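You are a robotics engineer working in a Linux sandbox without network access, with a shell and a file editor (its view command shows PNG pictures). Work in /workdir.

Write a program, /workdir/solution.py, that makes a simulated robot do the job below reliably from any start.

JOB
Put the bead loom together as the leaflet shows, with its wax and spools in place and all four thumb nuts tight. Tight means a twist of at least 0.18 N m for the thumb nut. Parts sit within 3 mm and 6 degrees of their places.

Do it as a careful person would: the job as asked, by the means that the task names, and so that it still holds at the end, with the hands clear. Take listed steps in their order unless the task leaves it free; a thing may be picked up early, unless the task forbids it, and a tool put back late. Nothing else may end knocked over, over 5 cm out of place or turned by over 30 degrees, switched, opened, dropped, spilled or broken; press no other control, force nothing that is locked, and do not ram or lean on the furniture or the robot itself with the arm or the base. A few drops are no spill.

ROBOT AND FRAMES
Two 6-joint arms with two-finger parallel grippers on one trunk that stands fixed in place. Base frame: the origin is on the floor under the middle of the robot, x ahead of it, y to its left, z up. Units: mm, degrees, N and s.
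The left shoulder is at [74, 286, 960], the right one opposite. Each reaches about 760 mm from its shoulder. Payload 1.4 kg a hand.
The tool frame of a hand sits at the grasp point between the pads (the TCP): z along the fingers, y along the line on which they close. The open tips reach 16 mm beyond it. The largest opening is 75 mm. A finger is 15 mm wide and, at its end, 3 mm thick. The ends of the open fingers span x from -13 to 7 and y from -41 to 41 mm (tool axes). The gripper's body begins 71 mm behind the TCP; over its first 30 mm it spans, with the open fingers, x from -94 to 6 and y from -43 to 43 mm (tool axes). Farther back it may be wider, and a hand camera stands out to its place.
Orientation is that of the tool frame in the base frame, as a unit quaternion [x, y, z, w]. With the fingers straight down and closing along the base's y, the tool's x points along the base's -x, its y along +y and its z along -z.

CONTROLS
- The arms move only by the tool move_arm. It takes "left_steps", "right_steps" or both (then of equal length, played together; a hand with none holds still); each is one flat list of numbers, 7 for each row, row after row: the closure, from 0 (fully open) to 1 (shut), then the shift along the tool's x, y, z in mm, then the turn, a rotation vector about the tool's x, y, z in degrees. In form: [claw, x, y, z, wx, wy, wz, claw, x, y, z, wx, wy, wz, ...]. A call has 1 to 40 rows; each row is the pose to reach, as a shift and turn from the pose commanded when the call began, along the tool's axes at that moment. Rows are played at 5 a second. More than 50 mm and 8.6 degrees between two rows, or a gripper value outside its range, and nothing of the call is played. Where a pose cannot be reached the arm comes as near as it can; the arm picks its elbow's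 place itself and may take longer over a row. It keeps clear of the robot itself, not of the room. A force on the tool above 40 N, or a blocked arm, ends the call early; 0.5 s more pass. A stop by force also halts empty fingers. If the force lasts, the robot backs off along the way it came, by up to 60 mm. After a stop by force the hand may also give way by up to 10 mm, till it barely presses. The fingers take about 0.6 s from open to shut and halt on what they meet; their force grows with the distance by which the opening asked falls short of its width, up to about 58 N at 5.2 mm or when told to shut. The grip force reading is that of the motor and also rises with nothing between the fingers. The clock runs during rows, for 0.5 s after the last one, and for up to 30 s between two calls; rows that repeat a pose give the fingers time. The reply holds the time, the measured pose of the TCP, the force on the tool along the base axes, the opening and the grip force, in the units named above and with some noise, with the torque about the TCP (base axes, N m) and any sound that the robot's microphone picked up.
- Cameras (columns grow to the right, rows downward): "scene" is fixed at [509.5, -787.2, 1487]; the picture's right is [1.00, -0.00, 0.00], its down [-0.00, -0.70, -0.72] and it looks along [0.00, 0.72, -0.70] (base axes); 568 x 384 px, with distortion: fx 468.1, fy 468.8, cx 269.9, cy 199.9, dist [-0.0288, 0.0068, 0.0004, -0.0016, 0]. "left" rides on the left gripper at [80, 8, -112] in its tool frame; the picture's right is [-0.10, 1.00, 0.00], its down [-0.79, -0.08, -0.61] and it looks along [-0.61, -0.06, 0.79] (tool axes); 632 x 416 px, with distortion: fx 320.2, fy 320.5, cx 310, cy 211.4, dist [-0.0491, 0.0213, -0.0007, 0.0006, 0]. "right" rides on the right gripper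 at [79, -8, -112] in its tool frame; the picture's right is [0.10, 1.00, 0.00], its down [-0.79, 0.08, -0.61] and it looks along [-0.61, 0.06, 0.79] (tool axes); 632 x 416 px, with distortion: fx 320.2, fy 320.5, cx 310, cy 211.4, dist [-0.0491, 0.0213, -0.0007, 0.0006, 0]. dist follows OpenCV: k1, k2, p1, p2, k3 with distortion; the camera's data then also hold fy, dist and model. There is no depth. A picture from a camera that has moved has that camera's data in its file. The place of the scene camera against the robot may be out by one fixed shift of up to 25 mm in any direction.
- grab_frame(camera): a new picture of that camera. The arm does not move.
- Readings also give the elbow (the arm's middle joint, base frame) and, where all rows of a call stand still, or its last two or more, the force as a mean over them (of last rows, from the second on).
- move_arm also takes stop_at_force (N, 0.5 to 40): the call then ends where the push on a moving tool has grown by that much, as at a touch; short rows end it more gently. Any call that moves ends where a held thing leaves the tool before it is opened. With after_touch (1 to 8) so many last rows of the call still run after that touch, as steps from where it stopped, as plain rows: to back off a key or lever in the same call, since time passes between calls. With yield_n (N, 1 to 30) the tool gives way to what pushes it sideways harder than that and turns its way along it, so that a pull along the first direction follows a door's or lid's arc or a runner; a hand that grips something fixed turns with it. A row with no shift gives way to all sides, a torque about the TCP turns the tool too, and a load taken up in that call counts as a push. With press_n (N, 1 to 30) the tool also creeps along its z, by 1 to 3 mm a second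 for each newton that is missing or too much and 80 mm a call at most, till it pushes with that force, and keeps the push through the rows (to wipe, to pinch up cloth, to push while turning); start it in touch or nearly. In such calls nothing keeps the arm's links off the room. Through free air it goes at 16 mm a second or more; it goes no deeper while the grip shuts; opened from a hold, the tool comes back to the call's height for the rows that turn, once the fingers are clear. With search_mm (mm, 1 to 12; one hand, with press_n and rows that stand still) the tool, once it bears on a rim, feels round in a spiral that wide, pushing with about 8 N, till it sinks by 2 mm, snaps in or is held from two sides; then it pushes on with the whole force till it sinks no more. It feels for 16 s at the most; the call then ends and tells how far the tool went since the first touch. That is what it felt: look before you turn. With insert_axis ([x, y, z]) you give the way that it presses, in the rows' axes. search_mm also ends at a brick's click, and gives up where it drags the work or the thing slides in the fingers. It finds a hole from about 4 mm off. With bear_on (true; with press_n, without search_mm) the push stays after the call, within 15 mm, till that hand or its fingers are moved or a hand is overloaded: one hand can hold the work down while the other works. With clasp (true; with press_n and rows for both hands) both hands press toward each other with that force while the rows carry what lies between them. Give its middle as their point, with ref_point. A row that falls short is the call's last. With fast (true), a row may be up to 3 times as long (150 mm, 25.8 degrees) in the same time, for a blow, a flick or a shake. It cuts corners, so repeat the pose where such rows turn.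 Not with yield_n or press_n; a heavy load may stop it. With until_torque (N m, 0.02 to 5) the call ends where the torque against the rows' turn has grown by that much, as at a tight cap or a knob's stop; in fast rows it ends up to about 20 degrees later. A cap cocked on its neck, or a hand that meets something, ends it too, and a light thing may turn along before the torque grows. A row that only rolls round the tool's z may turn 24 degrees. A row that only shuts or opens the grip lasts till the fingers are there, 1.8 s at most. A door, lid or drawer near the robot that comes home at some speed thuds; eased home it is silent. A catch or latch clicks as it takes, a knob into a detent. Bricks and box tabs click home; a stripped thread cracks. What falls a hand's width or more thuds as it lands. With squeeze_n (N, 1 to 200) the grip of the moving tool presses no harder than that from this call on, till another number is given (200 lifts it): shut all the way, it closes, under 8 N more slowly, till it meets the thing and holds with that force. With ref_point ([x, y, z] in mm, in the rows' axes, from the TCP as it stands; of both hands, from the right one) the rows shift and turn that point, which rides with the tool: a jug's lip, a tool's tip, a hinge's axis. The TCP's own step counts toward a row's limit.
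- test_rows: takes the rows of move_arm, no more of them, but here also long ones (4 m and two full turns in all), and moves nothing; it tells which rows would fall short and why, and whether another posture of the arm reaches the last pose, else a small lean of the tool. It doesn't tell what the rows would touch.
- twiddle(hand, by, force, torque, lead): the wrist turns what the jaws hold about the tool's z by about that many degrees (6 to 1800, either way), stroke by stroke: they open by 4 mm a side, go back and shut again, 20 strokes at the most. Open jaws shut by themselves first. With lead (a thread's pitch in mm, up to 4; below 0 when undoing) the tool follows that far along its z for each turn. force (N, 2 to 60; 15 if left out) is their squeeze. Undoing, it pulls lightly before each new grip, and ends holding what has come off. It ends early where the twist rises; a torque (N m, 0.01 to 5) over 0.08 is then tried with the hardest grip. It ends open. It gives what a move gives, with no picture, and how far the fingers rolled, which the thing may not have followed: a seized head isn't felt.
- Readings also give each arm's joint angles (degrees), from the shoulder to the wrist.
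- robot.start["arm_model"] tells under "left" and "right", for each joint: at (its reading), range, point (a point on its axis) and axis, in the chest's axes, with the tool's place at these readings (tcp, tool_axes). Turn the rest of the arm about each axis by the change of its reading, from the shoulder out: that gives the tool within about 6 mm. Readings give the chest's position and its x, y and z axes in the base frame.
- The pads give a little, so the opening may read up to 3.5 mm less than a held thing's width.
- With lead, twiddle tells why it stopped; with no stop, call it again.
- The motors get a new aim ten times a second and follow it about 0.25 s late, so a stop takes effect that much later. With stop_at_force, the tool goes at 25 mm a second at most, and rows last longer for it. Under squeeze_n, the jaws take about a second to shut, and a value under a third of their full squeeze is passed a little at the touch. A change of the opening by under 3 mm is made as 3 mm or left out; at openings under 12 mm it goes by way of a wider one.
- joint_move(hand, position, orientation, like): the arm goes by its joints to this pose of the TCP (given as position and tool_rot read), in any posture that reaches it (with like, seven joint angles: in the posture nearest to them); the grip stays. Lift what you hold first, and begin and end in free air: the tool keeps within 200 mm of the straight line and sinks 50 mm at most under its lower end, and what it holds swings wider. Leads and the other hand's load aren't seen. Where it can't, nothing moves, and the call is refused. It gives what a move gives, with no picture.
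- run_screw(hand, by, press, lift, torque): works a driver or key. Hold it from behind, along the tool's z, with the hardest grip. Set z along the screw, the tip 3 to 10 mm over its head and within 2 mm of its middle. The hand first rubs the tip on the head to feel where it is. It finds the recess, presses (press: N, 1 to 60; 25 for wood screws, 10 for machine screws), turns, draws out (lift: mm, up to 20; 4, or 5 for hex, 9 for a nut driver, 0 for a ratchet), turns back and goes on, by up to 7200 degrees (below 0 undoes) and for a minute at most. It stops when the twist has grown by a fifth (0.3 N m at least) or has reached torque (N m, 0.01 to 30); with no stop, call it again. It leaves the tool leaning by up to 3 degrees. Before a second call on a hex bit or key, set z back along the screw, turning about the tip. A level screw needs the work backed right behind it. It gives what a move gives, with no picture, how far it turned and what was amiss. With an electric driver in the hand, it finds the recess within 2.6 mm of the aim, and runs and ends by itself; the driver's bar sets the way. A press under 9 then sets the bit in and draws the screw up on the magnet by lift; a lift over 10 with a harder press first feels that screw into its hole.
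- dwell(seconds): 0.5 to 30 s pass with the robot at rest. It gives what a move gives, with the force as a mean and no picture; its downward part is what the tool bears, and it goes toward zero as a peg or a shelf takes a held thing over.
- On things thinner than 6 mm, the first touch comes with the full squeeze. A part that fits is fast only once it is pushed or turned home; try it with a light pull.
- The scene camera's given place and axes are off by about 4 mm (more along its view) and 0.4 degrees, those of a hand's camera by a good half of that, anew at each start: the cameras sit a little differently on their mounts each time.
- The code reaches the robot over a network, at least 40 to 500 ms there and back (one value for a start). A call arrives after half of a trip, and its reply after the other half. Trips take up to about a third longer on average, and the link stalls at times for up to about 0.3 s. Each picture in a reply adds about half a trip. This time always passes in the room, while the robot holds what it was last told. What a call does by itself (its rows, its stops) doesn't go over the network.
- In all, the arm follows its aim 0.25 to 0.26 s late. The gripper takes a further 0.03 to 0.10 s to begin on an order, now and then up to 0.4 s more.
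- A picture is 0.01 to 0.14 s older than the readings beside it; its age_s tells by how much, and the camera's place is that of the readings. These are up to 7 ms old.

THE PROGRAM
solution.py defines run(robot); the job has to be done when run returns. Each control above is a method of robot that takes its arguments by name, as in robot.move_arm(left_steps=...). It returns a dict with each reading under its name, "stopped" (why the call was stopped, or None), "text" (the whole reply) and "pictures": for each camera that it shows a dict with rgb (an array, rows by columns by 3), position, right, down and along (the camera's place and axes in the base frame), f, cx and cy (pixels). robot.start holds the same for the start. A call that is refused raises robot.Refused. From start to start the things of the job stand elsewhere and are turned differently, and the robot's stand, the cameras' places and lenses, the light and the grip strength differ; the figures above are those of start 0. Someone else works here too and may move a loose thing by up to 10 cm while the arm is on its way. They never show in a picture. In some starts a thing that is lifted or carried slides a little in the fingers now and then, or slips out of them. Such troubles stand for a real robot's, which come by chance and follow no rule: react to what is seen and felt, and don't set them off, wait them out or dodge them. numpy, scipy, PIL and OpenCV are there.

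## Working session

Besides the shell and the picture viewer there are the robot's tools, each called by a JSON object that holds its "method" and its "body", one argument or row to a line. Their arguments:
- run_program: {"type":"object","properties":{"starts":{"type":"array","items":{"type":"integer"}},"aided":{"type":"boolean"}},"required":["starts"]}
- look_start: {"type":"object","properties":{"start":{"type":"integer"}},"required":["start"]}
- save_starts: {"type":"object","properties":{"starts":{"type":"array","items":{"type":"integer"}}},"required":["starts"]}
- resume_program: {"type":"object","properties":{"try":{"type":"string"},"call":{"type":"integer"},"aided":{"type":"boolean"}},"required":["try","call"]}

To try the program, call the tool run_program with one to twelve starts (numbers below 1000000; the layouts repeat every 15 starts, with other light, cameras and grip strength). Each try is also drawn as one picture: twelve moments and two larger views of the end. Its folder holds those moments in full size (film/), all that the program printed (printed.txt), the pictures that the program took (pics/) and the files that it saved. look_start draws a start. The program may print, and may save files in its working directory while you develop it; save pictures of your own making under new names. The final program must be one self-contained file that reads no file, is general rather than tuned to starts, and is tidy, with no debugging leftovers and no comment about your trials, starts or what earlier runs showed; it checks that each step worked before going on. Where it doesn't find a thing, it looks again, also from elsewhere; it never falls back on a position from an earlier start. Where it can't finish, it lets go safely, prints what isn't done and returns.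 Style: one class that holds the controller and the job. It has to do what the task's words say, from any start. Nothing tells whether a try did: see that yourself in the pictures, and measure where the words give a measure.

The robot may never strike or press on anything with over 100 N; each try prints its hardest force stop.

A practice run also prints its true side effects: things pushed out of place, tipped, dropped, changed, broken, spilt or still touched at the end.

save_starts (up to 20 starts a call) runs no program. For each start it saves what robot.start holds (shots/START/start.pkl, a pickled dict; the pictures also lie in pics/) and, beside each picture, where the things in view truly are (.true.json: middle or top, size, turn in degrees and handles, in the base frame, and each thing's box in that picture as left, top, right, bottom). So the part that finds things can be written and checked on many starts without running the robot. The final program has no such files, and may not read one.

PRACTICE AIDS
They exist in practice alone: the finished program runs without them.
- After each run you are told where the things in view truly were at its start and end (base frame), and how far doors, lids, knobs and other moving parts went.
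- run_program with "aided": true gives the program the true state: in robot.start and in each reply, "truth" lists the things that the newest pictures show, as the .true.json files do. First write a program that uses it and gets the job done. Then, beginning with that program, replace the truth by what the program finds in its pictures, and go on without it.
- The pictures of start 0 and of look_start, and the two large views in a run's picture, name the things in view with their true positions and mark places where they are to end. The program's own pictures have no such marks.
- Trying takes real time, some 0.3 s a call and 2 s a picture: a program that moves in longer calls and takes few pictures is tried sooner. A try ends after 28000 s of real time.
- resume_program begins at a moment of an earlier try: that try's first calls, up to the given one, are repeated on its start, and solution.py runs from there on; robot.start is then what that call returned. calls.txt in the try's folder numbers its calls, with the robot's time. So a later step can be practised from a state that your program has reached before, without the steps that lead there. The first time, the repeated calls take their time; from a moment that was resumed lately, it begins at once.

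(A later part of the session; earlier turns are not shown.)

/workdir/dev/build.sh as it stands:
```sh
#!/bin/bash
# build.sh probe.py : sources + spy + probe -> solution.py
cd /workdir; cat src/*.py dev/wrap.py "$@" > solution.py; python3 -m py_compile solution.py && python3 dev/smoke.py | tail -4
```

```bash
cd /workdir && sed -n 481,580p src/60_motion.py; cat src/55_dropped.py; dev/build.sh dev/trace.py dev/drops.py
```

```text
        if not self.play(hand, [self.aims[hand], *back], NUT_OPENING, fast=True):
            raise Setback("the hand was stopped at a nut")
        return resisted

    def tighten(self, nut):
        """Runs a nut down its stud and draws it tight; both the count of its turns and the twist have to show that."""
        world, full = self.world, 360 * NUT_TRAVEL / NUT_PITCH
        seat = standing(*nut.base[:2, 3], 0, seats("nut")[0][2, 3] - NUT_TRAVEL)
        plan = strokes_for(world, height_maps(world, [nut]), where(world, world.bed) @ seat)
        hand, span, resisted = plan.hand, (len(plan.tools) - 1) * STROKE_STEP, 0
        if span < 36:
            raise Setback("a nut can't be reached for turning")
        self.make_way_for(hand)
        self.travel(hand, self.above(hand, where(world, nut) @ plan.tools[0], 30), NUT_OPENING)
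        self.look(hand)
        if not self.confirm_bed():
            raise Setback("the bed stands elsewhere")
        self.settle(hand, self.above(hand, where(world, nut) @ plan.tools[0], 14))
        for number in range(10 + int(1.2 * max(full - nut.turned, 0) / span)):
            overdue = nut.turned > full + 200
            last = resisted > 0 or (overdue and number % 2 == 1)
            resisted = resisted + 1 if self.stroke(hand, nut, plan.tools, 200.0 if overdue else NUT_SQUEEZE, last) else 0
            if last and resisted and (nut.turned > full + 20 or resisted > 3):
                fit_in(world, nut, seat)
                return self.slide(hand, self.above(hand, where(world, hand), 30))
        raise Setback("a nut doesn't come tight")

    # ------------------------------------------------------------------------------------ the job

    def advance(self, kind):
        """Does the next thing for this step of the leaflet; tells whether there was any."""
        world = self.world
        parts = [part for part in world.parts if part.kind == kind]
        slack = [part for part in parts if part.parent is world.bed]
        sought = [part for part in parts if part.dropped and not part.known] or parts
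        fallen = [part for part in parts if part.known and part.model.fall]
        if not world.bed.known:
            self.search("bed", lambda: world.bed.known)
        elif slack:
            self.tighten(slack[0])
        elif sought and not any(part.known for part in sought):
            self.search(kind, lambda: any(part.known for part in sought))
        elif parts:
            self.carry_out(plan_pick(world, fallen[0]) if fallen else (kind == "side" and plan_clearing(world)) or plan_move(world, kind))
        else:
            return False
        return True

    def persist(self, action, patience):
        """Repeats an action till it has nothing more to do, or has gone wrong too often."""
        setbacks, troubled = 0, False
        for _ in range(6 * patience):
            try:
                if troubled:
                    self.recover()
                troubled = False
                if not action():
                    return
            except (Setback, self.robot.Refused) as setback:
                setbacks, troubled = setbacks + 1, True
                print(f"Setback: {setback}.")
                self.world.mishaps.append(self.errand)
                if setbacks > patience:
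                    raise
        raise Deadlock("a step doesn't come to an end")

    def undone(self):
        """What is still missing from the loom."""
        world = self.world
        missing = [f"{len(free_seats(world, kind))} x {kind} not in place" for kind in STEPS if free_seats(world, kind)]
        slack = sum(part.kind == "nut" for part in world.parts)
        return missing + [f"{slack} x nut not tight"] * (slack > 0)

    def build(self):
        for camera in ("scene", *HANDS):
            self.look(camera, ON_TABLE, self.robot.start["pictures"][camera])
        try:
            self.persist(self.survey, 3)
            for kind in STEPS:
                self.persist(lambda: self.advance(kind), 4 + 2 * COUNTS[kind])
        except (Setback, Deadlock, self.robot.Refused) as setback:
            print(f"Giving up: {setback}.")
        for action in (self.recover, lambda: self.park("left"), lambda: self.park("right")):
            try:
                action()
            except (Setback, self.robot.Refused) as setback:
                print(f"While withdrawing: {setback}.")
        print("Not done: " + "; ".join(self.undone()) + "." if self.undone() else "The loom is assembled.")


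def run(robot):
    LoomBuilder(robot).build()


# -------------------------------------------------------------------------------- dropped parts

# How far a part may be from a guess: on its seat, and lying on other things.
SEATED, PROPPED = np.array([1.0, 1.0, 0.7, 0.3, 0.5, 0.5]), np.array([3.0, 3.0, 6.0, 8.0, 4.0, 6.0])


def without_known_edges(world, view):
    """The view with the leaflet's drawings and the edges of all known parts masked out."""
    back, mask = inverse(camera_pose(world, view.camera)), cv2.morphologyEx(view.colours["print"], cv2.MORPH_OPEN, np.ones((61, 61)))
    solids = [(part.model, back @ where(world, part)) for part in world.parts if part.known]
    for model, at in solids:
        columns, rows = np.round(visible_edges(view, model, at, solids, 1.5)[1]).astype(int).T
        mask[rows, columns] = 1
    return changed(view, edges={}, blocked=view.blocked | (cv2.dilate(mask, cv2.getStructuringElement(cv2.MORPH_ELLIPSE, (5, 5))) > 0))


def resting_poses(world, view, model):
    """Heading by heading, the poses in which a part would lie on the table or on other things, near pixels of its colour."""
    camera, heights, steps = camera_pose(world, view.camera), np.maximum(relief(world), TABLE), np.arange(-400, 400, 3.5)
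    spots = np.stack(np.meshgrid(camera[0, 3] + steps, camera[1, 3] + steps, 0), axis=-1).reshape(-1, 3)
    seen, rows, columns = sightings(view, carry(inverse(camera) @ shift(np.outer(TABLE + np.arange(10, 90, 12), Z)), spots))
    spots = spots[(seen & (own_colour(view, model)[rows, columns] > 0.5)).any(axis=0) & (heights[cells(spots)] < TABLE + 95)]
    length = model.corners[:, 0].max()
    keel, slopes = np.linspace(9 - length, length - 9, 18), np.linspace(-0.6, 0.6, 25 if length > 30 else 3)
    for yaw in [0.0] if model.round else np.arange(0, 360 if len(same_as(model)) == 1 else 180, min(450 / length, 18)):
        ground = heights[cells(spots[:, None] + keel[:, None] * turn(Z, yaw)[:3, 0])]
        levels = np.stack([(ground - slope * keel).max(axis=1) + 2 * abs(slope) for slope in slopes])
        pitch = -np.degrees(np.arctan(slopes[levels.argmin(axis=0)]))
        yield shift(spots + levels.min(axis=0)[:, None] * Z) @ turn(Z, yaw) @ turn(Y, pitch) @ model.resting


def telling_poses(world, view, novel, model):
    """The few resting poses at which the colours fit, and at which the part accounts best for edges that no known part does."""
    back, poses, scores, found = inverse(camera_pose(world, view.camera)), np.zeros((0, 4, 4)), np.zeros(0), []
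    for batch in resting_poses(world, view, model):
        colours = colour_fit(view, model, back @ batch)
        batch = batch[(colours.own > 0.5) & (colours.seen > 0.5) & (colours.bare < 0.3)]
        tiles = np.round(batch[:, :2, 3] / 90) @ [1, 100]
        for some in (batch[tiles == tile] for tile in np.unique(tiles)):
            sample = back @ some[len(some) // 2]
            points, _, normals = visible_edges(view, model, sample, [(model, sample)], 3 + model.body[0] / 20)
            if len(points) > 15:
                poses, scores = np.vstack([poses, some]), np.append(scores, edge_fit(novel, back @ some, points, normals, 3))
    while len(found) < 3 and scores.max(initial=0) > 0.35:
        found.append(poses[np.argmax(scores)])
        scores[np.linalg.norm((poses - found[-1])[:, :3] @ [20, 0, 0, 1], axis=1) < 15] = 0
    return found


def guesses(world, view, novel, kind):
    """Where a dropped part may be, as (model, parent, place, leeway): on a seat, stuck on its way there, or lying about."""
    for seat in free_seats(world, kind):
        yield SHAPES[kind], world.bed, seat, SEATED
        yield SHAPES[kind], None, shift(8 * Z) @ where(world, world.bed) @ seat, PROPPED
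    for model in [SHAPES[kind], *FALLEN.get(kind, [])]:
        for place in telling_poses(world, view, novel, model):
            level = SHAPES[kind].round or (place @ inverse(model.resting))[2, 3] < TABLE + 1
            yield model, None, place, on_table(3.0, 6.0) if level else PROPPED


def coil_doubt(view, upright):
    """How badly (0 to 1) the picture agrees with a comb bar, which shows a steel coil from above and only wood from below."""
    def wood(y, z):
        seen, rows, columns = sightings(view, carry(upright, np.linspace([-24, y, z], [24, y, z], 12)))
        return np.where(seen, view.colours["brown"][rows, columns], z == 0).mean()

    facing = unit(inverse(upright)[:3, 3])[2]
    return wood(0, COMB_HEIGHT + 2.3) if facing > -0.2 else 1 - min(wood(y, 0) for y in (-3, 0, 3)) if facing < -0.7 else 0.0


def find_dropped(world, view, kind):
    """The guess that a hand's view bears out best, if any; it is sure if the view shows the part well and nearly whole."""
    camera, novel, finds = camera_pose(world, view.camera), without_known_edges(world, view), []
    others = [(part.model, inverse(camera) @ where(world, part), False) for part in world.parts if part.known]
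    for model, parent, place, leeway in guesses(world, view, novel, kind):
        placed, rates = linearised(in_view(world, view, parent, place), world.mean)
        fit = match(novel, model, placed, rates @ world.cov @ rates.T + np.diag(leeway ** 2), others, "edges")
        if fit:
            colours = colour_fit(view, model, fit.pose)
            whole = len(visible_edges(unmasked(view), model, fit.pose, [(model, fit.pose)])[0])
            if fit.support > 0.45 and fit.count > 0.45 * whole and colours.own > 0.6 and colours.bare < 0.15:
                doubt = coil_doubt(view, fit.pose @ model.lie) if kind == "comb" else 0.0
                finds.append(Record(model=model, parent=parent, place=place, leeway=leeway, fit=fit,
                                    middle=camera @ fit.pose @ shift(np.mean(model.body[2:]) * Z),
                                    quality=fit.support + colours.score - 0.4 * doubt + 0.05 * (parent is world.bed),
                                    sure=fit.support > 0.5 and colours.seen > 0.8 and doubt < 0.6))
    return max(finds, key=lambda find: find.quality, default=None)


def adopt(world, view, part, find):
    """Believes that a dropped part is where it has been found."""
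    part.model = find.model
    set_part(world, part, find.parent, find.place, find.leeway * [2, 2, 1, 1, 1, 0.02 if part.model.round else 2])
    absorb(world, in_view(world, view, part), find.fit)
    hand_over(world, part, None)
    for seat in free_seats(world, part.kind):
        if sits(world, part, seat):
            fit_in(world, part, seat)
real time 5 cpu 7
smoke ok
```

{"method": "run_program", "body": {
  "starts": [108,109,110,111,112,113,114,115],
  "aided": true
}}

```text
start 108: the program ran to its end; ended at 789 s after 321 calls; force stops 0; side effects: none; picture: runs/048_start108/film.png
truly, at the start (base frame, mm): loom bed middle [462.0, 23.0, 784.0], turned 132.0 degrees; thread wax middle [494.0, -273.0, 750.0], turned -11.0 degrees; warp spool middle [313.0, -128.0, 760.0], turned 122.0 degrees; loom side middle [444.0, 217.0, 763.0], turned 144.0 degrees; warp roller middle [207.0, 233.0, 763.0], turned -57.0 degrees; comb bar middle [593.0, -210.0, 749.0], turned -35.0 degrees; warp spool middle [720.0, -208.0, 760.0], turned 71.0 degrees; loom side middle [660.0, -16.0, 763.0], turned -44.0 degrees; warp roller middle [240.0, 183.0, 763.0], turned -57.0 degrees; comb bar middle [650.0, -416.0, 749.0], turned -120.0 degrees; thumb nut middle [293.0, 16.0, 748.0], turned 124.0 degrees; thumb nut middle [287.0, -76.0, 748.0], turned 44.0 degrees; thumb nut middle [337.0, -21.0, 748.0], turned 59.0 degrees; thumb nut middle [373.0, -59.0, 748.0], turned 96.0 degrees; roller rest middle [223.0, 209.0, 753.0], turned -57.0 degrees
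truly, at the end (base frame, mm): loom bed middle [462.0, 23.0, 784.0], turned 132.0 degrees; thread wax middle [462.0, 23.0, 768.0], turned -76.0 degrees; warp spool middle [430.0, 60.0, 778.0], turned -5.0 degrees; loom side middle [480.0, 132.0, 760.0], turned 130.0 degrees; warp roller middle [207.0, 233.0, 763.0], turned -57.0 degrees; comb bar middle [594.0, -211.0, 749.0], turned -34.0 degrees; warp spool middle [494.0, -13.0, 778.0], turned 67.0 degrees; loom side middle [661.0, -16.0, 763.0], turned -46.0 degrees; warp roller middle [240.0, 183.0, 763.0], turned -57.0 degrees; comb bar middle [650.0, -416.0, 749.0], turned -120.0 degrees; thumb nut middle [293.0, 16.0, 748.0], turned 124.0 degrees; thumb nut middle [287.0, -76.0, 748.0], turned 44.0 degrees; thumb nut middle [337.0, -21.0, 748.0], turned 59.0 degrees; thumb nut middle [372.0, -60.0, 748.0], turned 95.0 degrees; sealed bead pot middle [354.0, 651.0, 779.0], turned -45.0 degrees; sealed bead pot middle [424.0, 594.0, 779.0], turned -45.0 degrees
[42] move_arm stopped in row 7 (right hand): the held thing left the tool; the commanded pose is now the measured one ['stopped in row 7 (right hand):
Setback: the arm was stopped.
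[81] move_arm None ['heard: thud']
[178] move_arm None ['heard: thud']
[277] move_arm None ['heard: thud']
Setback: a side can't be reached.
Setback: a side can't be reached.
Setback: a side can't be reached.
Setback: a side can't be reached.
Setback: a side can't be reached.
Setback: a side can't be reached.
Setback: a side can't be reached.
Setback: a side can't be reached.
Setback: a side can't be reached.
[320 774s] NOTE ABANDONED side budget [([480.0, 132.0, 760.0], 130.0, 117), ([661.0, -16.0, 763.0], -46.0, 0)]
Giving up: budget.
Not done: 2 x side not in place; 2 x roller not in place; 2 x comb not in place; 4 x nut not in place; 4 x nut not tight.
real time 1247 cpu 303

start 109: the program ran to its end; ended at 2086 s after 981 calls; force stops 0; side effects: none; picture: runs/048_start109/film.png
truly, at the start (base frame, mm): loom bed middle [404.0, -9.0, 784.0], turned 128.0 degrees; thread wax middle [570.0, -300.0, 750.0], turned 127.0 degrees; warp spool middle [615.0, -386.0, 760.0], turned -62.0 degrees; loom side middle [410.0, 271.0, 763.0], turned 125.0 degrees; warp roller middle [242.0, 235.0, 763.0], turned -37.0 degrees; comb bar middle [614.0, -227.0, 749.0], turned -153.0 degrees; warp spool middle [520.0, -247.0, 760.0], turned -127.0 degrees; loom side middle [664.0, -8.0, 763.0], turned -48.0 degrees; warp roller middle [290.0, 199.0, 763.0], turned -37.0 degrees; comb bar middle [657.0, -134.0, 749.0], turned 49.0 degrees; thumb nut middle [406.0, -214.0, 748.0], turned -85.0 degrees; thumb nut middle [292.0, -82.0, 748.0], turned -37.0 degrees; thumb nut middle [508.0, 108.0, 748.0], turned 175.0 degrees; thumb nut middle [679.0, -303.0, 748.0], turned -132.0 degrees; roller rest middle [265.0, 217.0, 753.0], turned -37.0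 degrees
truly, at the end (base frame, mm): loom bed middle [404.0, -8.0, 784.0], turned 128.0 degrees; thread wax middle [404.0, -9.0, 768.0], turned -112.0 degrees; warp spool middle [434.0, -46.0, 778.0], turned -13.0 degrees; loom side middle [366.0, -40.0, 781.0], turned -51.0 degrees; warp roller middle [478.0, -102.0, 789.0], turned -52.0 degrees; comb bar middle [356.0, 54.0, 813.0], turned 128.0 degrees; warp spool middle [374.0, 29.0, 778.0], turned -74.0 degrees; loom side middle [444.0, 22.0, 781.0], turned -52.0 degrees; warp roller middle [332.0, 83.0, 789.0], turned 128.0 degrees; comb bar middle [453.0, -71.0, 813.0], turned 128.0 degrees; thumb nut middle [449.0, -67.0, 768.0], turned 73.0 degrees; thumb nut middle [292.0, -82.0, 748.0], turned -37.0 degrees; thumb nut middle [508.0, 108.0, 748.0], turned 175.0 degrees; thumb nut middle [679.0, -303.0, 748.0], turned -132.0 degrees; sealed bead pot middle [353.0, 651.0, 779.0], turned -45.0 degrees; sealed bead pot middle [424.0, 594.0, 779.0], turned -45.0 degrees
Setback: the wax isn't where it was.
[37] move_arm None ['heard: thud']
[55] move_arm None ['heard: thud']
[103] move_arm None ['heard: thud']
[145] move_arm None ['heard: thud']
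[262] move_arm stopped in row 5 (left hand): the held thing left the tool; the commanded pose is now the measured one ['stopped in row 5 (left hand): 
Setback: the arm was stopped.
[409] move_arm stopped in row 5 (left hand): the held thing left the tool; the commanded pose is now the measured one ['stopped in row 5 (left hand): 
Setback: row 1 steps farther than a row can; nothing moved.
[529] move_arm stopped in row 5 (right hand): the held thing left the tool; the commanded pose is now the measured one ['stopped in row 5 (right hand)
Setback: row 1 steps farther than a row can; nothing moved.
[650] move_arm None ['heard: thud']
[815] move_arm None ['heard: thud']
Setback: the fingers have missed the nut.
Setback: a nut can't be reached.
Setback: a nut can't be found.
[979 2085s] NOTE ABANDONED nut not found [([449.0, -67.0, 768.0], 73.0, 22), ([292.0, -82.0, 748.0], -37.0, 0), ([508.0, 108.0, 748.0], 175.0, 0), ([6
Not done: 4 x nut not in place; 4 x nut not tight.
real time 2390 cpu 611

start 110: the program ran to its end; ended at 2092 s after 887 calls; force stops 0; side effects: none; picture: runs/048_start110/film.png
truly, at the start (base frame, mm): loom bed middle [470.0, -133.0, 784.0], turned -102.0 degrees; thread wax middle [609.0, -461.0, 750.0], turned -80.0 degrees; warp spool middle [348.0, -485.0, 760.0], turned 162.0 degrees; loom side middle [617.0, -28.0, 763.0], turned -87.0 degrees; warp roller middle [469.0, 175.0, 763.0], turned -87.0 degrees; comb bar middle [401.0, -360.0, 749.0], turned 109.0 degrees; warp spool middle [534.0, -549.0, 760.0], turned 95.0 degrees; loom side middle [655.0, -377.0, 763.0], turned 16.0 degrees; warp roller middle [472.0, 115.0, 763.0], turned -87.0 degrees; comb bar middle [425.0, -574.0, 749.0], turned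 -85.0 degrees; thumb nut middle [299.0, -40.0, 748.0], turned 18.0 degrees; thumb nut middle [308.0, -311.0, 748.0], turned -92.0 degrees; thumb nut middle [328.0, -423.0, 748.0], turned 82.0 degrees; thumb nut middle [316.0, -134.0, 748.0], turned 73.0 degrees; roller rest middle [470.0, 146.0, 753.0], turned -87.0 degrees
truly, at the end (base frame, mm): loom bed middle [470.0, -134.0, 784.0], turned -102.0 degrees; thread wax middle [470.0, -134.0, 768.0], turned 63.0 degrees; warp spool middle [459.0, -181.0, 778.0], turned -136.0 degrees; loom side middle [422.0, -124.0, 781.0], turned -102.0 degrees; comb bar middle [488.0, -56.0, 813.0], turned 78.0 degrees; warp spool middle [480.0, -86.0, 778.0], turned 148.0 degrees; loom side middle [518.0, -144.0, 781.0], turned -102.0 degrees; warp roller middle [473.0, 117.0, 763.0], turned -87.0 degrees; comb bar middle [454.0, -211.0, 813.0], turned -102.0 degrees; thumb nut middle [536.0, -66.0, 830.0], turned -158.0 degrees; thumb nut middle [438.0, -45.0, 830.0], turned -147.0 degrees; thumb nut middle [404.0, -201.0, 830.0], turned -160.0 degrees; thumb nut middle [502.0, -222.0, 830.0], turned 11.0 degrees; roller rest middle [470.0, 147.0, 753.0], turned -87.0 degrees
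[26] move_arm None ['heard: thud']
[87 192s]   LOWER FAILED
[146] move_arm None ['heard: thud']
Setback: a roller can't be found.
[477 1160s] NOTE ABANDONED roller not found [([783.0, 529.0, 753.0], -123.0, 56), ([473.0, 117.0, 763.0], -87.0, 9)]
[572] move_arm None ['heard: thud']
[650] move_arm None ['heard: thud']
Setback: the fingers have missed the nut.
Setback: the fingers have missed the nut.
Setback: the nut isn't where it was.
Not done: 2 x roller not in place.
real time 2222 cpu 500

start 111: the program ran to its end; ended at 790 s after 303 calls; force stops 0; side effects: none; picture: runs/048_start111/film.png
truly, at the start (base frame, mm): loom bed middle [465.0, 147.0, 784.0], turned 90.0 degrees; thread wax middle [299.0, 181.0, 750.0], turned -136.0 degrees; warp spool middle [443.0, -202.0, 760.0], turned -39.0 degrees; loom side middle [633.0, 282.0, 763.0], turned -104.0 degrees; warp roller middle [477.0, 470.0, 763.0], turned -89.0 degrees; comb bar middle [450.0, -86.0, 749.0], turned -47.0 degrees; warp spool middle [336.0, -8.0, 760.0], turned -2.0 degrees; loom side middle [631.0, -14.0, 763.0], turned -94.0 degrees; warp roller middle [478.0, 410.0, 763.0], turned -89.0 degrees; comb bar middle [545.0, -173.0, 749.0], turned -16.0 degrees; thumb nut middle [264.0, -12.0, 748.0], turned 54.0 degrees; thumb nut middle [305.0, -77.0, 748.0], turned 151.0 degrees; thumb nut middle [299.0, 275.0, 748.0], turned 69.0 degrees; thumb nut middle [412.0, -276.0, 748.0], turned -105.0 degrees; roller rest middle [478.0, 441.0, 753.0], turned -89.0 degrees
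truly, at the end (base frame, mm): 
[64] move_arm None ['heard: thud']
[110] move_arm None ['heard: thud']
Setback: the fingers have missed the spool.
[259] move_arm None ['heard: thud']
Setback: a side can't be reached.
Setback: a side can't be reached.
Setback: a side can't be reached.
Setback: a side can't be reached.
Setback: a side can't be reached.
Setback: a side can't be reached.
Setback: a side can't be reached.
Setback: a side can't be reached.
Setback: a side can't be reached.
[302 773s] NOTE ABANDONED side budget [([633.0, 282.0, 763.0], -104.0, 0), ([631.0, -14.0, 763.0], -94.0, 0)]
Giving up: budget.
Not done: 2 x side not in place; 2 x roller not in place; 2 x comb not in place; 4 x nut not in place; 4 x nut not tight.
real time 1392 cpu 379

start 112: the program ran to its end; ended at 938 s after 413 calls; force stops 0; side effects: none; picture: runs/048_start112/film.png
truly, at the start (base frame, mm): loom bed middle [454.0, 33.0, 784.0], turned 100.0 degrees; thread wax middle [411.0, -185.0, 750.0], turned 174.0 degrees; warp spool middle [314.0, -256.0, 760.0], turned -179.0 degrees; loom side middle [642.0, 334.0, 763.0], turned -90.0 degrees; warp roller middle [387.0, 318.0, 763.0], turned -95.0 degrees; comb bar middle [564.0, -342.0, 749.0], turned -87.0 degrees; warp spool middle [317.0, -130.0, 760.0], turned 138.0 degrees; loom side middle [598.0, -15.0, 763.0], turned 84.0 degrees; warp roller middle [382.0, 258.0, 763.0], turned -95.0 degrees; comb bar middle [612.0, -242.0, 749.0], turned 50.0 degrees; thumb nut middle [320.0, 88.0, 748.0], turned 180.0 degrees; thumb nut middle [540.0, 326.0, 748.0], turned -146.0 degrees; thumb nut middle [390.0, -248.0, 748.0], turned -107.0 degrees; thumb nut middle [661.0, -105.0, 748.0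], turned 55.0 degrees; roller rest middle [385.0, 288.0, 753.0], turned -95.0 degrees
truly, at the end (base frame, mm): loom bed middle [454.0, 33.0, 784.0], turned 100.0 degrees; thread wax middle [454.0, 32.0, 768.0], turned 149.0 degrees; warp spool middle [463.0, -15.0, 778.0], turned 90.0 degrees; loom side middle [669.0, 334.0, 749.0], turned -87.0 degrees; warp roller middle [387.0, 318.0, 763.0], turned -95.0 degrees; comb bar middle [564.0, -342.0, 749.0], turned -87.0 degrees; warp spool middle [445.0, 81.0, 778.0], turned -29.0 degrees; loom side middle [405.0, 24.0, 781.0], turned 100.0 degrees; warp roller middle [382.0, 258.0, 763.0], turned -95.0 degrees; comb bar middle [612.0, -242.0, 749.0], turned 50.0 degrees; thumb nut middle [540.0, 326.0, 748.0], turned -146.0 degrees; thumb nut middle [390.0, -248.0, 748.0], turned -107.0 degrees; thumb nut middle [661.0, -105.0, 748.0], turned 55.0 degrees; roller rest middle [385.0, 288.0, 753.0], turned -95.0 degrees
[26] move_arm None ['heard: thud']
[66] move_arm None ['heard: thud']
[160] move_arm None ['heard: thud']
[297 524s]   LOWER FAILED
Setback: a side can't be reached.
Setback: a side can't be reached.
Setback: a side can't be reached.
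Setback: a side can't be reached.
Setback: a side can't be reached.
Setback: a side can't be reached.
Setback: a side can't be reached.
Setback: a side can't be reached.
[412 919s] NOTE ABANDONED side budget [([669.0, 334.0, 749.0], -87.0, 90), ([405.0, 24.0, 781.0], 100.0, 0)]
Giving up: budget.
Not done: 1 x side not in place; 2 x roller not in place; 2 x comb not in place; 4 x nut not in place; 4 x nut not tight.
real time 1517 cpu 387

start 113: the program ran to its end; ended at 1104 s after 364 calls; force stops 0; side effects: none; picture: runs/048_start113/film.png
truly, at the start (base frame, mm): loom bed middle [460.0, 140.0, 784.0], turned -90.0 degrees; thread wax middle [377.0, -82.0, 750.0], turned -137.0 degrees; warp spool middle [301.0, -131.0, 760.0], turned 90.0 degrees; loom side middle [653.0, 301.0, 763.0], turned -98.0 degrees; warp roller middle [424.0, 475.0, 763.0], turned -87.0 degrees; comb bar middle [501.0, -78.0, 749.0], turned 90.0 degrees; warp spool middle [403.0, -272.0, 760.0], turned -92.0 degrees; loom side middle [648.0, -28.0, 763.0], turned -77.0 degrees; warp roller middle [428.0, 415.0, 763.0], turned -87.0 degrees; comb bar middle [500.0, -163.0, 749.0], turned -109.0 degrees; thumb nut middle [537.0, 344.0, 748.0], turned 90.0 degrees; thumb nut middle [353.0, 169.0, 748.0], turned -51.0 degrees; thumb nut middle [313.0, -2.0, 748.0], turned -114.0 degrees; thumb nut middle [350.0, 53.0, 748.0], turned -33.0 degrees; roller rest middle [426.0, 445.0, 753.0], turned -87.0 degrees
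truly, at the end (base frame, mm): loom bed middle [460.0, 140.0, 784.0], turned -90.0 degrees; thread wax middle [460.0, 141.0, 768.0], turned 44.0 degrees; warp spool middle [460.0, 91.0, 778.0], turned -1.0 degrees; loom side middle [653.0, 301.0, 763.0], turned -98.0 degrees; warp roller middle [424.0, 475.0, 763.0], turned -87.0 degrees; comb bar middle [504.0, -79.0, 749.0], turned 93.0 degrees; warp spool middle [460.0, 188.0, 778.0], turned 22.0 degrees; loom side middle [431.0, 134.0, 815.0], turned -90.0 degrees; warp roller middle [428.0, 415.0, 763.0], turned -87.0 degrees; comb bar middle [500.0, -163.0, 749.0], turned -109.0 degrees; thumb nut middle [537.0, 344.0, 748.0], turned 90.0 degrees; roller rest middle [426.0, 445.0, 753.0], turned -87.0 degrees
[26] move_arm None ['heard: thud']
[47] move_arm None ['heard: thud']
[112] move_arm None ['heard: thud']
Setback: a side can't be found.
[364 1104s] NOTE ABANDONED side not found [([653.0, 301.0, 763.0], -98.0, 0), ([431.0, 134.0, 815.0], -90.0, 31)]
Giving up: not found.
Not done: 2 x side not in place; 2 x roller not in place; 2 x comb not in place; 4 x nut not in place; 4 x nut not tight.
real time 1675 cpu 485

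start 114: the program ran to its end; ended at 2909 s after 1235 calls; force stops 0; side effects: none; picture: runs/048_start114/film.png
truly, at the start (base frame, mm): loom bed middle [397.0, 186.0, 784.0], turned -93.0 degrees; thread wax middle [264.0, -126.0, 750.0], turned 19.0 degrees; warp spool middle [283.0, 192.0, 760.0], turned -179.0 degrees; loom side middle [576.0, 355.0, 763.0], turned -79.0 degrees; warp roller middle [341.0, 501.0, 763.0], turned -72.0 degrees; comb bar middle [514.0, -153.0, 749.0], turned -12.0 degrees; warp spool middle [439.0, -8.0, 760.0], turned 177.0 degrees; loom side middle [589.0, -3.0, 763.0], turned -79.0 degrees; warp roller middle [360.0, 444.0, 763.0], turned -72.0 degrees; comb bar middle [444.0, -254.0, 749.0], turned -92.0 degrees; thumb nut middle [575.0, 173.0, 748.0], turned -129.0 degrees; thumb nut middle [275.0, 124.0, 748.0], turned -49.0 degrees; thumb nut middle [330.0, -91.0, 748.0], turned -174.0 degrees; thumb nut middle [316.0, -25.0, 748.0], turned -126.0 degrees; roller rest middle [350.0, 473.0, 753.0], turned -72.0 degrees
truly, at the end (base frame, mm): loom bed middle [398.0, 186.0, 784.0], turned -93.0 degrees; loom side middle [448.0, 183.0, 781.0], turned -93.0 degrees; loom side middle [348.0, 189.0, 781.0], turned -93.0 degrees; warp roller middle [391.0, 69.0, 789.0], turned -93.0 degrees; comb bar middle [392.0, 105.0, 813.0], turned -93.0 degrees; thumb nut middle [275.0, 124.0, 748.0], turned -49.0 degrees; thumb nut middle [329.0, -98.0, 748.0], turned 179.0 degrees; roller rest middle [351.0, 470.0, 753.0], turned -73.0 degrees
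[92] move_arm None ['heard: thud']
[163] move_arm None ['heard: thud']
[253] move_arm None ['heard: thud']
[278] move_arm None ['heard: thud']
[503] move_arm None ['heard: thud']
[575 1167s]   LOWER FAILED
[587 1185s]   LOWER FAILED
[597 1199s]   LOWER FAILED
[607 1213s]   LOWER FAILED
[617 1226s]   LOWER FAILED
[627 1240s]   LOWER FAILED
Setback: the nut stands elsewhere.
Setback: the nut isn't where it was.
Setback: a nut can't be reached.
Setback: a nut can't be reached.
Setback: the nut isn't where it was.
Setback: the nut isn't where it was.
Setback: a nut can't be reached.
Setback: a nut can't be reached.
Setback: a nut can't be reached.
Setback: a nut can't be reached.
Setback: a nut can't be reached.
Setback: a nut can't be found.
[1235 2909s] NOTE ABANDONED nut not found [([275.0, 124.0, 748.0], -49.0, 0), ([329.0, -98.0, 748.0], 179.0, 0)]
Not done: 4 x nut not in place; 4 x nut not tight.
real time 3297 cpu 1108

start 115: the program ran to its end; ended at 1721 s after 659 calls; force stops 0; side effects: wj loom spool0 on the floor; picture: runs/048_start115/film.png
truly, at the start (base frame, mm): loom bed middle [423.0, 48.0, 784.0], turned -46.0 degrees; thread wax middle [468.0, -243.0, 750.0], turned 130.0 degrees; warp spool middle [482.0, -170.0, 760.0], turned 139.0 degrees; loom side middle [373.0, 300.0, 763.0], turned -60.0 degrees; warp roller middle [206.0, 214.0, 763.0], turned -53.0 degrees; comb bar middle [638.0, -69.0, 749.0], turned 27.0 degrees; warp spool middle [530.0, -261.0, 760.0], turned -78.0 degrees; loom side middle [620.0, 71.0, 763.0], turned 139.0 degrees; warp roller middle [243.0, 167.0, 763.0], turned -53.0 degrees; comb bar middle [599.0, -357.0, 749.0], turned -77.0 degrees; thumb nut middle [388.0, -68.0, 748.0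], turned 41.0 degrees; thumb nut middle [264.0, -7.0, 748.0], turned 65.0 degrees; thumb nut middle [316.0, -100.0, 748.0], turned 18.0 degrees; thumb nut middle [582.0, -155.0, 748.0], turned 14.0 degrees; roller rest middle [224.0, 191.0, 753.0], turned -53.0 degrees; leaflet middle [680.0, 266.0, 873.0], turned -40.0 degrees
truly, at the end (base frame, mm): loom bed middle [423.0, 48.0, 784.0], turned -46.0 degrees; thread wax middle [387.0, -98.0, 756.0], turned 138.0 degrees; loom side middle [387.0, 13.0, 781.0], turned -46.0 degrees; warp roller middle [206.0, 215.0, 763.0], turned -53.0 degrees; comb bar middle [369.0, 106.0, 813.0], turned 134.0 degrees; warp spool middle [530.0, -261.0, 760.0], turned -78.0 degrees; loom side middle [460.0, 82.0, 781.0], turned 134.0 degrees; comb bar middle [464.0, -14.0, 798.0], turned 118.0 degrees; thumb nut middle [388.0, -68.0, 748.0], turned 40.0 degrees; thumb nut middle [264.0, -7.0, 748.0], turned 65.0 degrees; thumb nut middle [316.0, -100.0, 748.0], turned 18.0 degrees; thumb nut middle [585.0, -155.0, 748.0], turned 12.0 degrees; sealed bead pot middle [389.0, 629.0, 779.0], turned -45.0 degrees; sealed bead pot middle [318.0, 686.0, 779.0], turned -45.0 degrees; roller rest middle [223.0, 192.0, 753.0], turned -53.0 degrees; sealed bead pot middle [134.0, 856.0, 779.0], turned -45.0 degrees
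Setback: a wax can't be found.
[116 255s] NOTE ABANDONED wax not found [([397.0, -178.0, 750.0], 98.0, 0)]
[127] move_arm None ['heard: thud, thud']
Setback: a spool can't be found.
[200 454s] NOTE ABANDONED spool not found [([530.0, -261.0, 760.0], -78.0, 0)]
[209] move_arm None ['heard: thud']
Setback: a roller can't be reached.
Setback: a roller can't be reached.
Setback: a roller can't be reached.
Setback: a roller can't be reached.
Setback: a roller can't be reached.
Setback: a roller can't be reached.
Setback: a roller can't be reached.
Setback: a roller can't be reached.
Setback: a roller can't be reached.
[378 1108s] NOTE ABANDONED roller budget [([206.0, 215.0, 763.0], -53.0, 9), ([267.0, 125.0, 753.0], 133.0, 160)]
[390] move_arm None ['heard: thud']
[439] move_arm stopped in row 1 (left hand): the held thing left the tool; the commanded pose is now the measured one ['heard: thud', 'stopped in row 
Setback: the arm was stopped.
[480 1406s]   LOWER FAILED
[490 1420s]   LOWER FAILED
[501 1435s]   LOWER FAILED
[512 1450s]   LOWER FAILED
[523 1466s]   LOWER FAILED
[533 1480s]   LOWER FAILED
[544 1494s]   LOWER FAILED
[555 1509s]   LOWER FAILED
Setback: the comb doesn't go into its place.
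Setback: the comb isn't where it was.
Setback: a comb can't be found.
[659 1721s] NOTE ABANDONED comb not found [([369.0, 106.0, 813.0], 134.0, 0), ([464.0, -14.0, 798.0], 118.0, 31)]
Giving up: not found.
Not done: 1 x wax not in place; 2 x spool not in place; 2 x roller not in place; 1 x comb not in place; 4 x nut not in place; 4 x nut not tight.
real time 2266 cpu 685
```

```bash
cd /workdir && cat dev/brief.sh; tail -n 60 runs/048_start111/trace.txt | cut -c1-230
```

```text
#!/bin/bash
# brief.sh RUN : the main lines of a trace
grep -E "find |SEARCH|searched|PASS|passed|SET AS|DROP|TAKE|DRAG|dragged|released|Setback|Giving|FAILED|SURVEY|tightened|move_arm|While|Not done|assembled|real time|UNSEEN|Error|line " /workdir/runs/$1/trace.txt | cut -c1-${2:-190}
[270 538s]   searched [(0, [633.0, -14.0, 740.0], -94, np.float64(0.76)), (90, [685.0, 261.0, 740.0], 87, None)] [([633.0, 282.0, 763.0], -104.0, 0), ([631.0, -14.0, 763.0], -94.0, 0)]
[270 538s] CHECKPOINT side
Setback: a side can't be reached.
[270 538s] CHECKPOINT side
[270 538s] SEARCH side [([633.0, 282.0, 763.0], -104.0, 0), ([631.0, -14.0, 763.0], -94.0, 0)]
      find side 31s (90, '', [[0.0, -1.0, -0.0, 685.0], [1.0, 0.0, 0.0, 261.0], [-0.0, -0.0, 1.0, 749.0], [0.0, 0.0, 0.0, 1.0]], 'tilt 0', 'd 312 s 0.79 q 1.61', True)
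      find side 39s (90, '', [[0.0, -1.0, -0.0, 685.0], [1.0, 0.0, -0.0, 262.0], [0.0, -0.0, 1.0, 750.0], [0.0, 0.0, 0.0, 1.0]], 'tilt 0', 'd 340 s 0.79 q 1.57', True)
[274 567s]   searched [(0, [633.0, -14.0, 740.0], -94, np.float64(0.75)), (90, [685.0, 261.0, 740.0], 87, None)] [([633.0, 282.0, 763.0], -104.0, 0), ([631.0, -14.0, 763.0], -94.0, 0)]
[274 567s] CHECKPOINT side
Setback: a side can't be reached.
[274 567s] CHECKPOINT side
[274 567s] SEARCH side [([633.0, 282.0, 763.0], -104.0, 0), ([631.0, -14.0, 763.0], -94.0, 0)]
      find side 27s (90, '', [[0.0, -1.0, -0.0, 685.0], [1.0, 0.0, 0.0, 261.0], [-0.0, -0.0, 1.0, 749.0], [0.0, 0.0, 0.0, 1.0]], 'tilt 0', 'd 311 s 0.80 q 1.66', True)
      find side 23s (90, '', [[0.0, -1.0, -0.0, 685.0], [1.0, 0.0, 0.0, 261.0], [-0.0, -0.0, 1.0, 749.0], [0.0, 0.0, 0.0, 1.0]], 'tilt 0', 'd 341 s 0.79 q 1.57', True)
[278 595s]   searched [(0, [633.0, -14.0, 740.0], -94, np.float64(0.75)), (90, [685.0, 261.0, 740.0], 87, None)] [([633.0, 282.0, 763.0], -104.0, 0), ([631.0, -14.0, 763.0], -94.0, 0)]
[278 595s] CHECKPOINT side
Setback: a side can't be reached.
[278 595s] CHECKPOINT side
[278 595s] SEARCH side [([633.0, 282.0, 763.0], -104.0, 0), ([631.0, -14.0, 763.0], -94.0, 0)]
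      find side 27s (90, '', [[0.0, -1.0, -0.0, 685.0], [1.0, 0.0, 0.0, 261.0], [-0.0, -0.0, 1.0, 749.0], [0.0, 0.0, 0.0, 1.0]], 'tilt 0', 'd 313 s 0.79 q 1.58', True)
      find side 37s (90, '', [[0.0, -1.0, -0.0, 684.0], [1.0, 0.0, -0.0, 262.0], [0.0, -0.0, 1.0, 749.0], [0.0, 0.0, 0.0, 1.0]], 'tilt 0', 'd 343 s 0.80 q 1.56', True)
[282 623s]   searched [(0, [633.0, -14.0, 740.0], -94, np.float64(0.76)), (90, [684.0, 262.0, 740.0], 87, None)] [([633.0, 282.0, 763.0], -104.0, 0), ([631.0, -14.0, 763.0], -94.0, 0)]
[282 623s] CHECKPOINT side
Setback: a side can't be reached.
[282 623s] CHECKPOINT side
[282 623s] SEARCH side [([633.0, 282.0, 763.0], -104.0, 0), ([631.0, -14.0, 763.0], -94.0, 0)]
      find side 43s (90, '', [[0.0, -1.0, -0.0, 685.0], [1.0, 0.0, 0.0, 261.0], [-0.0, -0.0, 1.0, 749.0], [0.0, 0.0, 0.0, 1.0]], 'tilt 0', 'd 314 s 0.80 q 1.63', True)
      find side 43s (90, '', [[0.0, -1.0, -0.0, 685.0], [1.0, 0.0, -0.0, 261.0], [0.0, -0.0, 1.0, 749.0], [0.0, 0.0, 0.0, 1.0]], 'tilt 0', 'd 340 s 0.79 q 1.55', True)
[286 654s]   searched [(0, [633.0, -14.0, 740.0], -94, np.float64(0.77)), (90, [685.0, 261.0, 740.0], 87, None)] [([633.0, 282.0, 763.0], -104.0, 0), ([631.0, -14.0, 763.0], -94.0, 0)]
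[286 654s] CHECKPOINT side
Setback: a side can't be reached.
[286 654s] CHECKPOINT side
[286 654s] SEARCH side [([633.0, 282.0, 763.0], -104.0, 0), ([631.0, -14.0, 763.0], -94.0, 0)]
      find side 42s (90, '', [[0.0, -1.0, -0.0, 685.0], [1.0, 0.0, 0.0, 261.0], [-0.0, -0.0, 1.0, 749.0], [0.0, 0.0, 0.0, 1.0]], 'tilt 0', 'd 312 s 0.79 q 1.64', True)
      find side 37s (90, '', [[0.0, -1.0, -0.0, 685.0], [1.0, 0.0, -0.0, 261.0], [0.0, -0.0, 1.0, 749.0], [0.0, 0.0, 0.0, 1.0]], 'tilt 0', 'd 341 s 0.79 q 1.57', True)
[290 684s]   searched [(0, [633.0, -14.0, 740.0], -94, np.float64(0.76)), (90, [685.0, 261.0, 740.0], 87, None)] [([633.0, 282.0, 763.0], -104.0, 0), ([631.0, -14.0, 763.0], -94.0, 0)]
[290 684s] CHECKPOINT side
Setback: a side can't be reached.
[290 684s] CHECKPOINT side
[290 684s] SEARCH side [([633.0, 282.0, 763.0], -104.0, 0), ([631.0, -14.0, 763.0], -94.0, 0)]
      find side 44s (90, '', [[0.0, -1.0, -0.0, 685.0], [1.0, 0.0, 0.0, 261.0], [-0.0, -0.0, 1.0, 749.0], [0.0, 0.0, 0.0, 1.0]], 'tilt 0', 'd 313 s 0.79 q 1.61', True)
      find side 45s (90, '', [[0.0, -1.0, -0.0, 685.0], [1.0, 0.0, -0.0, 261.0], [0.0, -0.0, 1.0, 749.0], [0.0, 0.0, 0.0, 1.0]], 'tilt 0', 'd 344 s 0.80 q 1.60', True)
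[294 714s]   searched [(0, [633.0, -14.0, 740.0], -94, np.float64(0.76)), (90, [685.0, 261.0, 740.0], 87, None)] [([633.0, 282.0, 763.0], -104.0, 0), ([631.0, -14.0, 763.0], -94.0, 0)]
[294 714s] CHECKPOINT side
Setback: a side can't be reached.
[294 714s] CHECKPOINT side
[294 714s] SEARCH side [([633.0, 282.0, 763.0], -104.0, 0), ([631.0, -14.0, 763.0], -94.0, 0)]
      find side 39s (90, '', [[0.0, -1.0, -0.0, 685.0], [1.0, 0.0, 0.0, 261.0], [-0.0, -0.0, 1.0, 749.0], [0.0, 0.0, 0.0, 1.0]], 'tilt 0', 'd 313 s 0.79 q 1.65', True)
      find side 34s (90, '', [[0.0, -1.0, -0.0, 685.0], [1.0, 0.0, -0.0, 262.0], [0.0, -0.0, 1.0, 749.0], [0.0, 0.0, 0.0, 1.0]], 'tilt 0', 'd 341 s 0.79 q 1.58', True)
[298 744s]   searched [(0, [633.0, -14.0, 740.0], -94, np.float64(0.76)), (90, [685.0, 261.0, 740.0], 87, None)] [([633.0, 282.0, 763.0], -104.0, 0), ([631.0, -14.0, 763.0], -94.0, 0)]
[298 744s] CHECKPOINT side
Setback: a side can't be reached.
[298 744s] CHECKPOINT side
[298 744s] SEARCH side [([633.0, 282.0, 763.0], -104.0, 0), ([631.0, -14.0, 763.0], -94.0, 0)]
      find side 30s (90, '', [[0.0, -1.0, -0.0, 685.0], [1.0, 0.0, 0.0, 261.0], [-0.0, -0.0, 1.0, 749.0], [0.0, 0.0, 0.0, 1.0]], 'tilt 0', 'd 311 s 0.79 q 1.61', True)
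      find side 32s (90, '', [[0.0, -1.0, -0.0, 685.0], [1.0, 0.0, -0.0, 261.0], [0.0, -0.0, 1.0, 749.0], [0.0, 0.0, 0.0, 1.0]], 'tilt 0', 'd 340 s 0.79 q 1.57', True)
[302 773s]   searched [(0, [633.0, -14.0, 740.0], -94, np.float64(0.76)), (90, [685.0, 261.0, 740.0], 87, None)] [([633.0, 282.0, 763.0], -104.0, 0), ([631.0, -14.0, 763.0], -94.0, 0)]
[302 773s] NOTE ABANDONED side budget [([633.0, 282.0, 763.0], -104.0, 0), ([631.0, -14.0, 763.0], -94.0, 0)]
Giving up: budget.
Not done: 2 x side not in place; 2 x roller not in place; 2 x comb not in place; 4 x nut not in place; 4 x nut not tight.
```

```bash
cd /workdir && dev/brief.sh 048_start111 230 | sed -n '/DROPPED side/,$p' | head -14; python3 dev/show.py 048_start111 262,270 1 && echo ok
```

```text
[261 489s] DROPPED side row 3 at [651. 273. 889.] in bed [-126.  186.  149.] -> ([633.0, 282.0, 763.0], -104.0, 0)
Setback: the arm was stopped on its way.
[262 490s] SEARCH side [([633.0, 282.0, 763.0], -104.0, 0), ([631.0, -14.0, 763.0], -94.0, 0)]
      find side 39s (90, '', [[0.0, -1.0, -0.0, 685.0], [1.0, 0.0, 0.0, 261.0], [-0.0, -0.0, 1.0, 749.0], [0.0, 0.0, 0.0, 1.0]], 'tilt 0', 'd 333 s 0.79 q 1.56', True)
      find side 39s (90, '', [[0.0, -1.0, -0.0, 685.0], [1.0, 0.0, -0.0, 261.0], [0.0, -0.0, 1.0, 749.0], [0.0, 0.0, 0.0, 1.0]], 'tilt 0', 'd 342 s 0.78 q 1.57', True)
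[266 507s]   searched [(0, [633.0, -14.0, 740.0], -94, np.float64(0.76)), (90, [685.0, 261.0, 740.0], 87, None)] [([633.0, 282.0, 763.0], -104.0, 0), ([631.0, -14.0, 763.0], -94.0, 0)]
Setback: a side can't be reached.
[266 507s] SEARCH side [([633.0, 282.0, 763.0], -104.0, 0), ([631.0, -14.0, 763.0], -94.0, 0)]
      find side 40s (90, '', [[0.0, -1.0, -0.0, 685.0], [1.0, 0.0, 0.0, 261.0], [-0.0, -0.0, 1.0, 749.0], [0.0, 0.0, 0.0, 1.0]], 'tilt 0', 'd 313 s 0.79 q 1.59', True)
      find side 37s (90, '', [[0.0, -1.0, -0.0, 685.0], [1.0, 0.0, 0.0, 261.0], [0.0, -0.0, 1.0, 749.0], [0.0, 0.0, 0.0, 1.0]], 'tilt 0', 'd 343 s 0.78 q 1.57', True)
[270 538s]   searched [(0, [633.0, -14.0, 740.0], -94, np.float64(0.76)), (90, [685.0, 261.0, 740.0], 87, None)] [([633.0, 282.0, 763.0], -104.0, 0), ([631.0, -14.0, 763.0], -94.0, 0)]
Setback: a side can't be reached.
[270 538s] SEARCH side [([633.0, 282.0, 763.0], -104.0, 0), ([631.0, -14.0, 763.0], -94.0, 0)]
      find side 31s (90, '', [[0.0, -1.0, -0.0, 685.0], [1.0, 0.0, 0.0, 261.0], [-0.0, -0.0, 1.0, 749.0], [0.0, 0.0, 0.0, 1.0]], 'tilt 0', 'd 312 s 0.79 q 1.61', True)
ok
```

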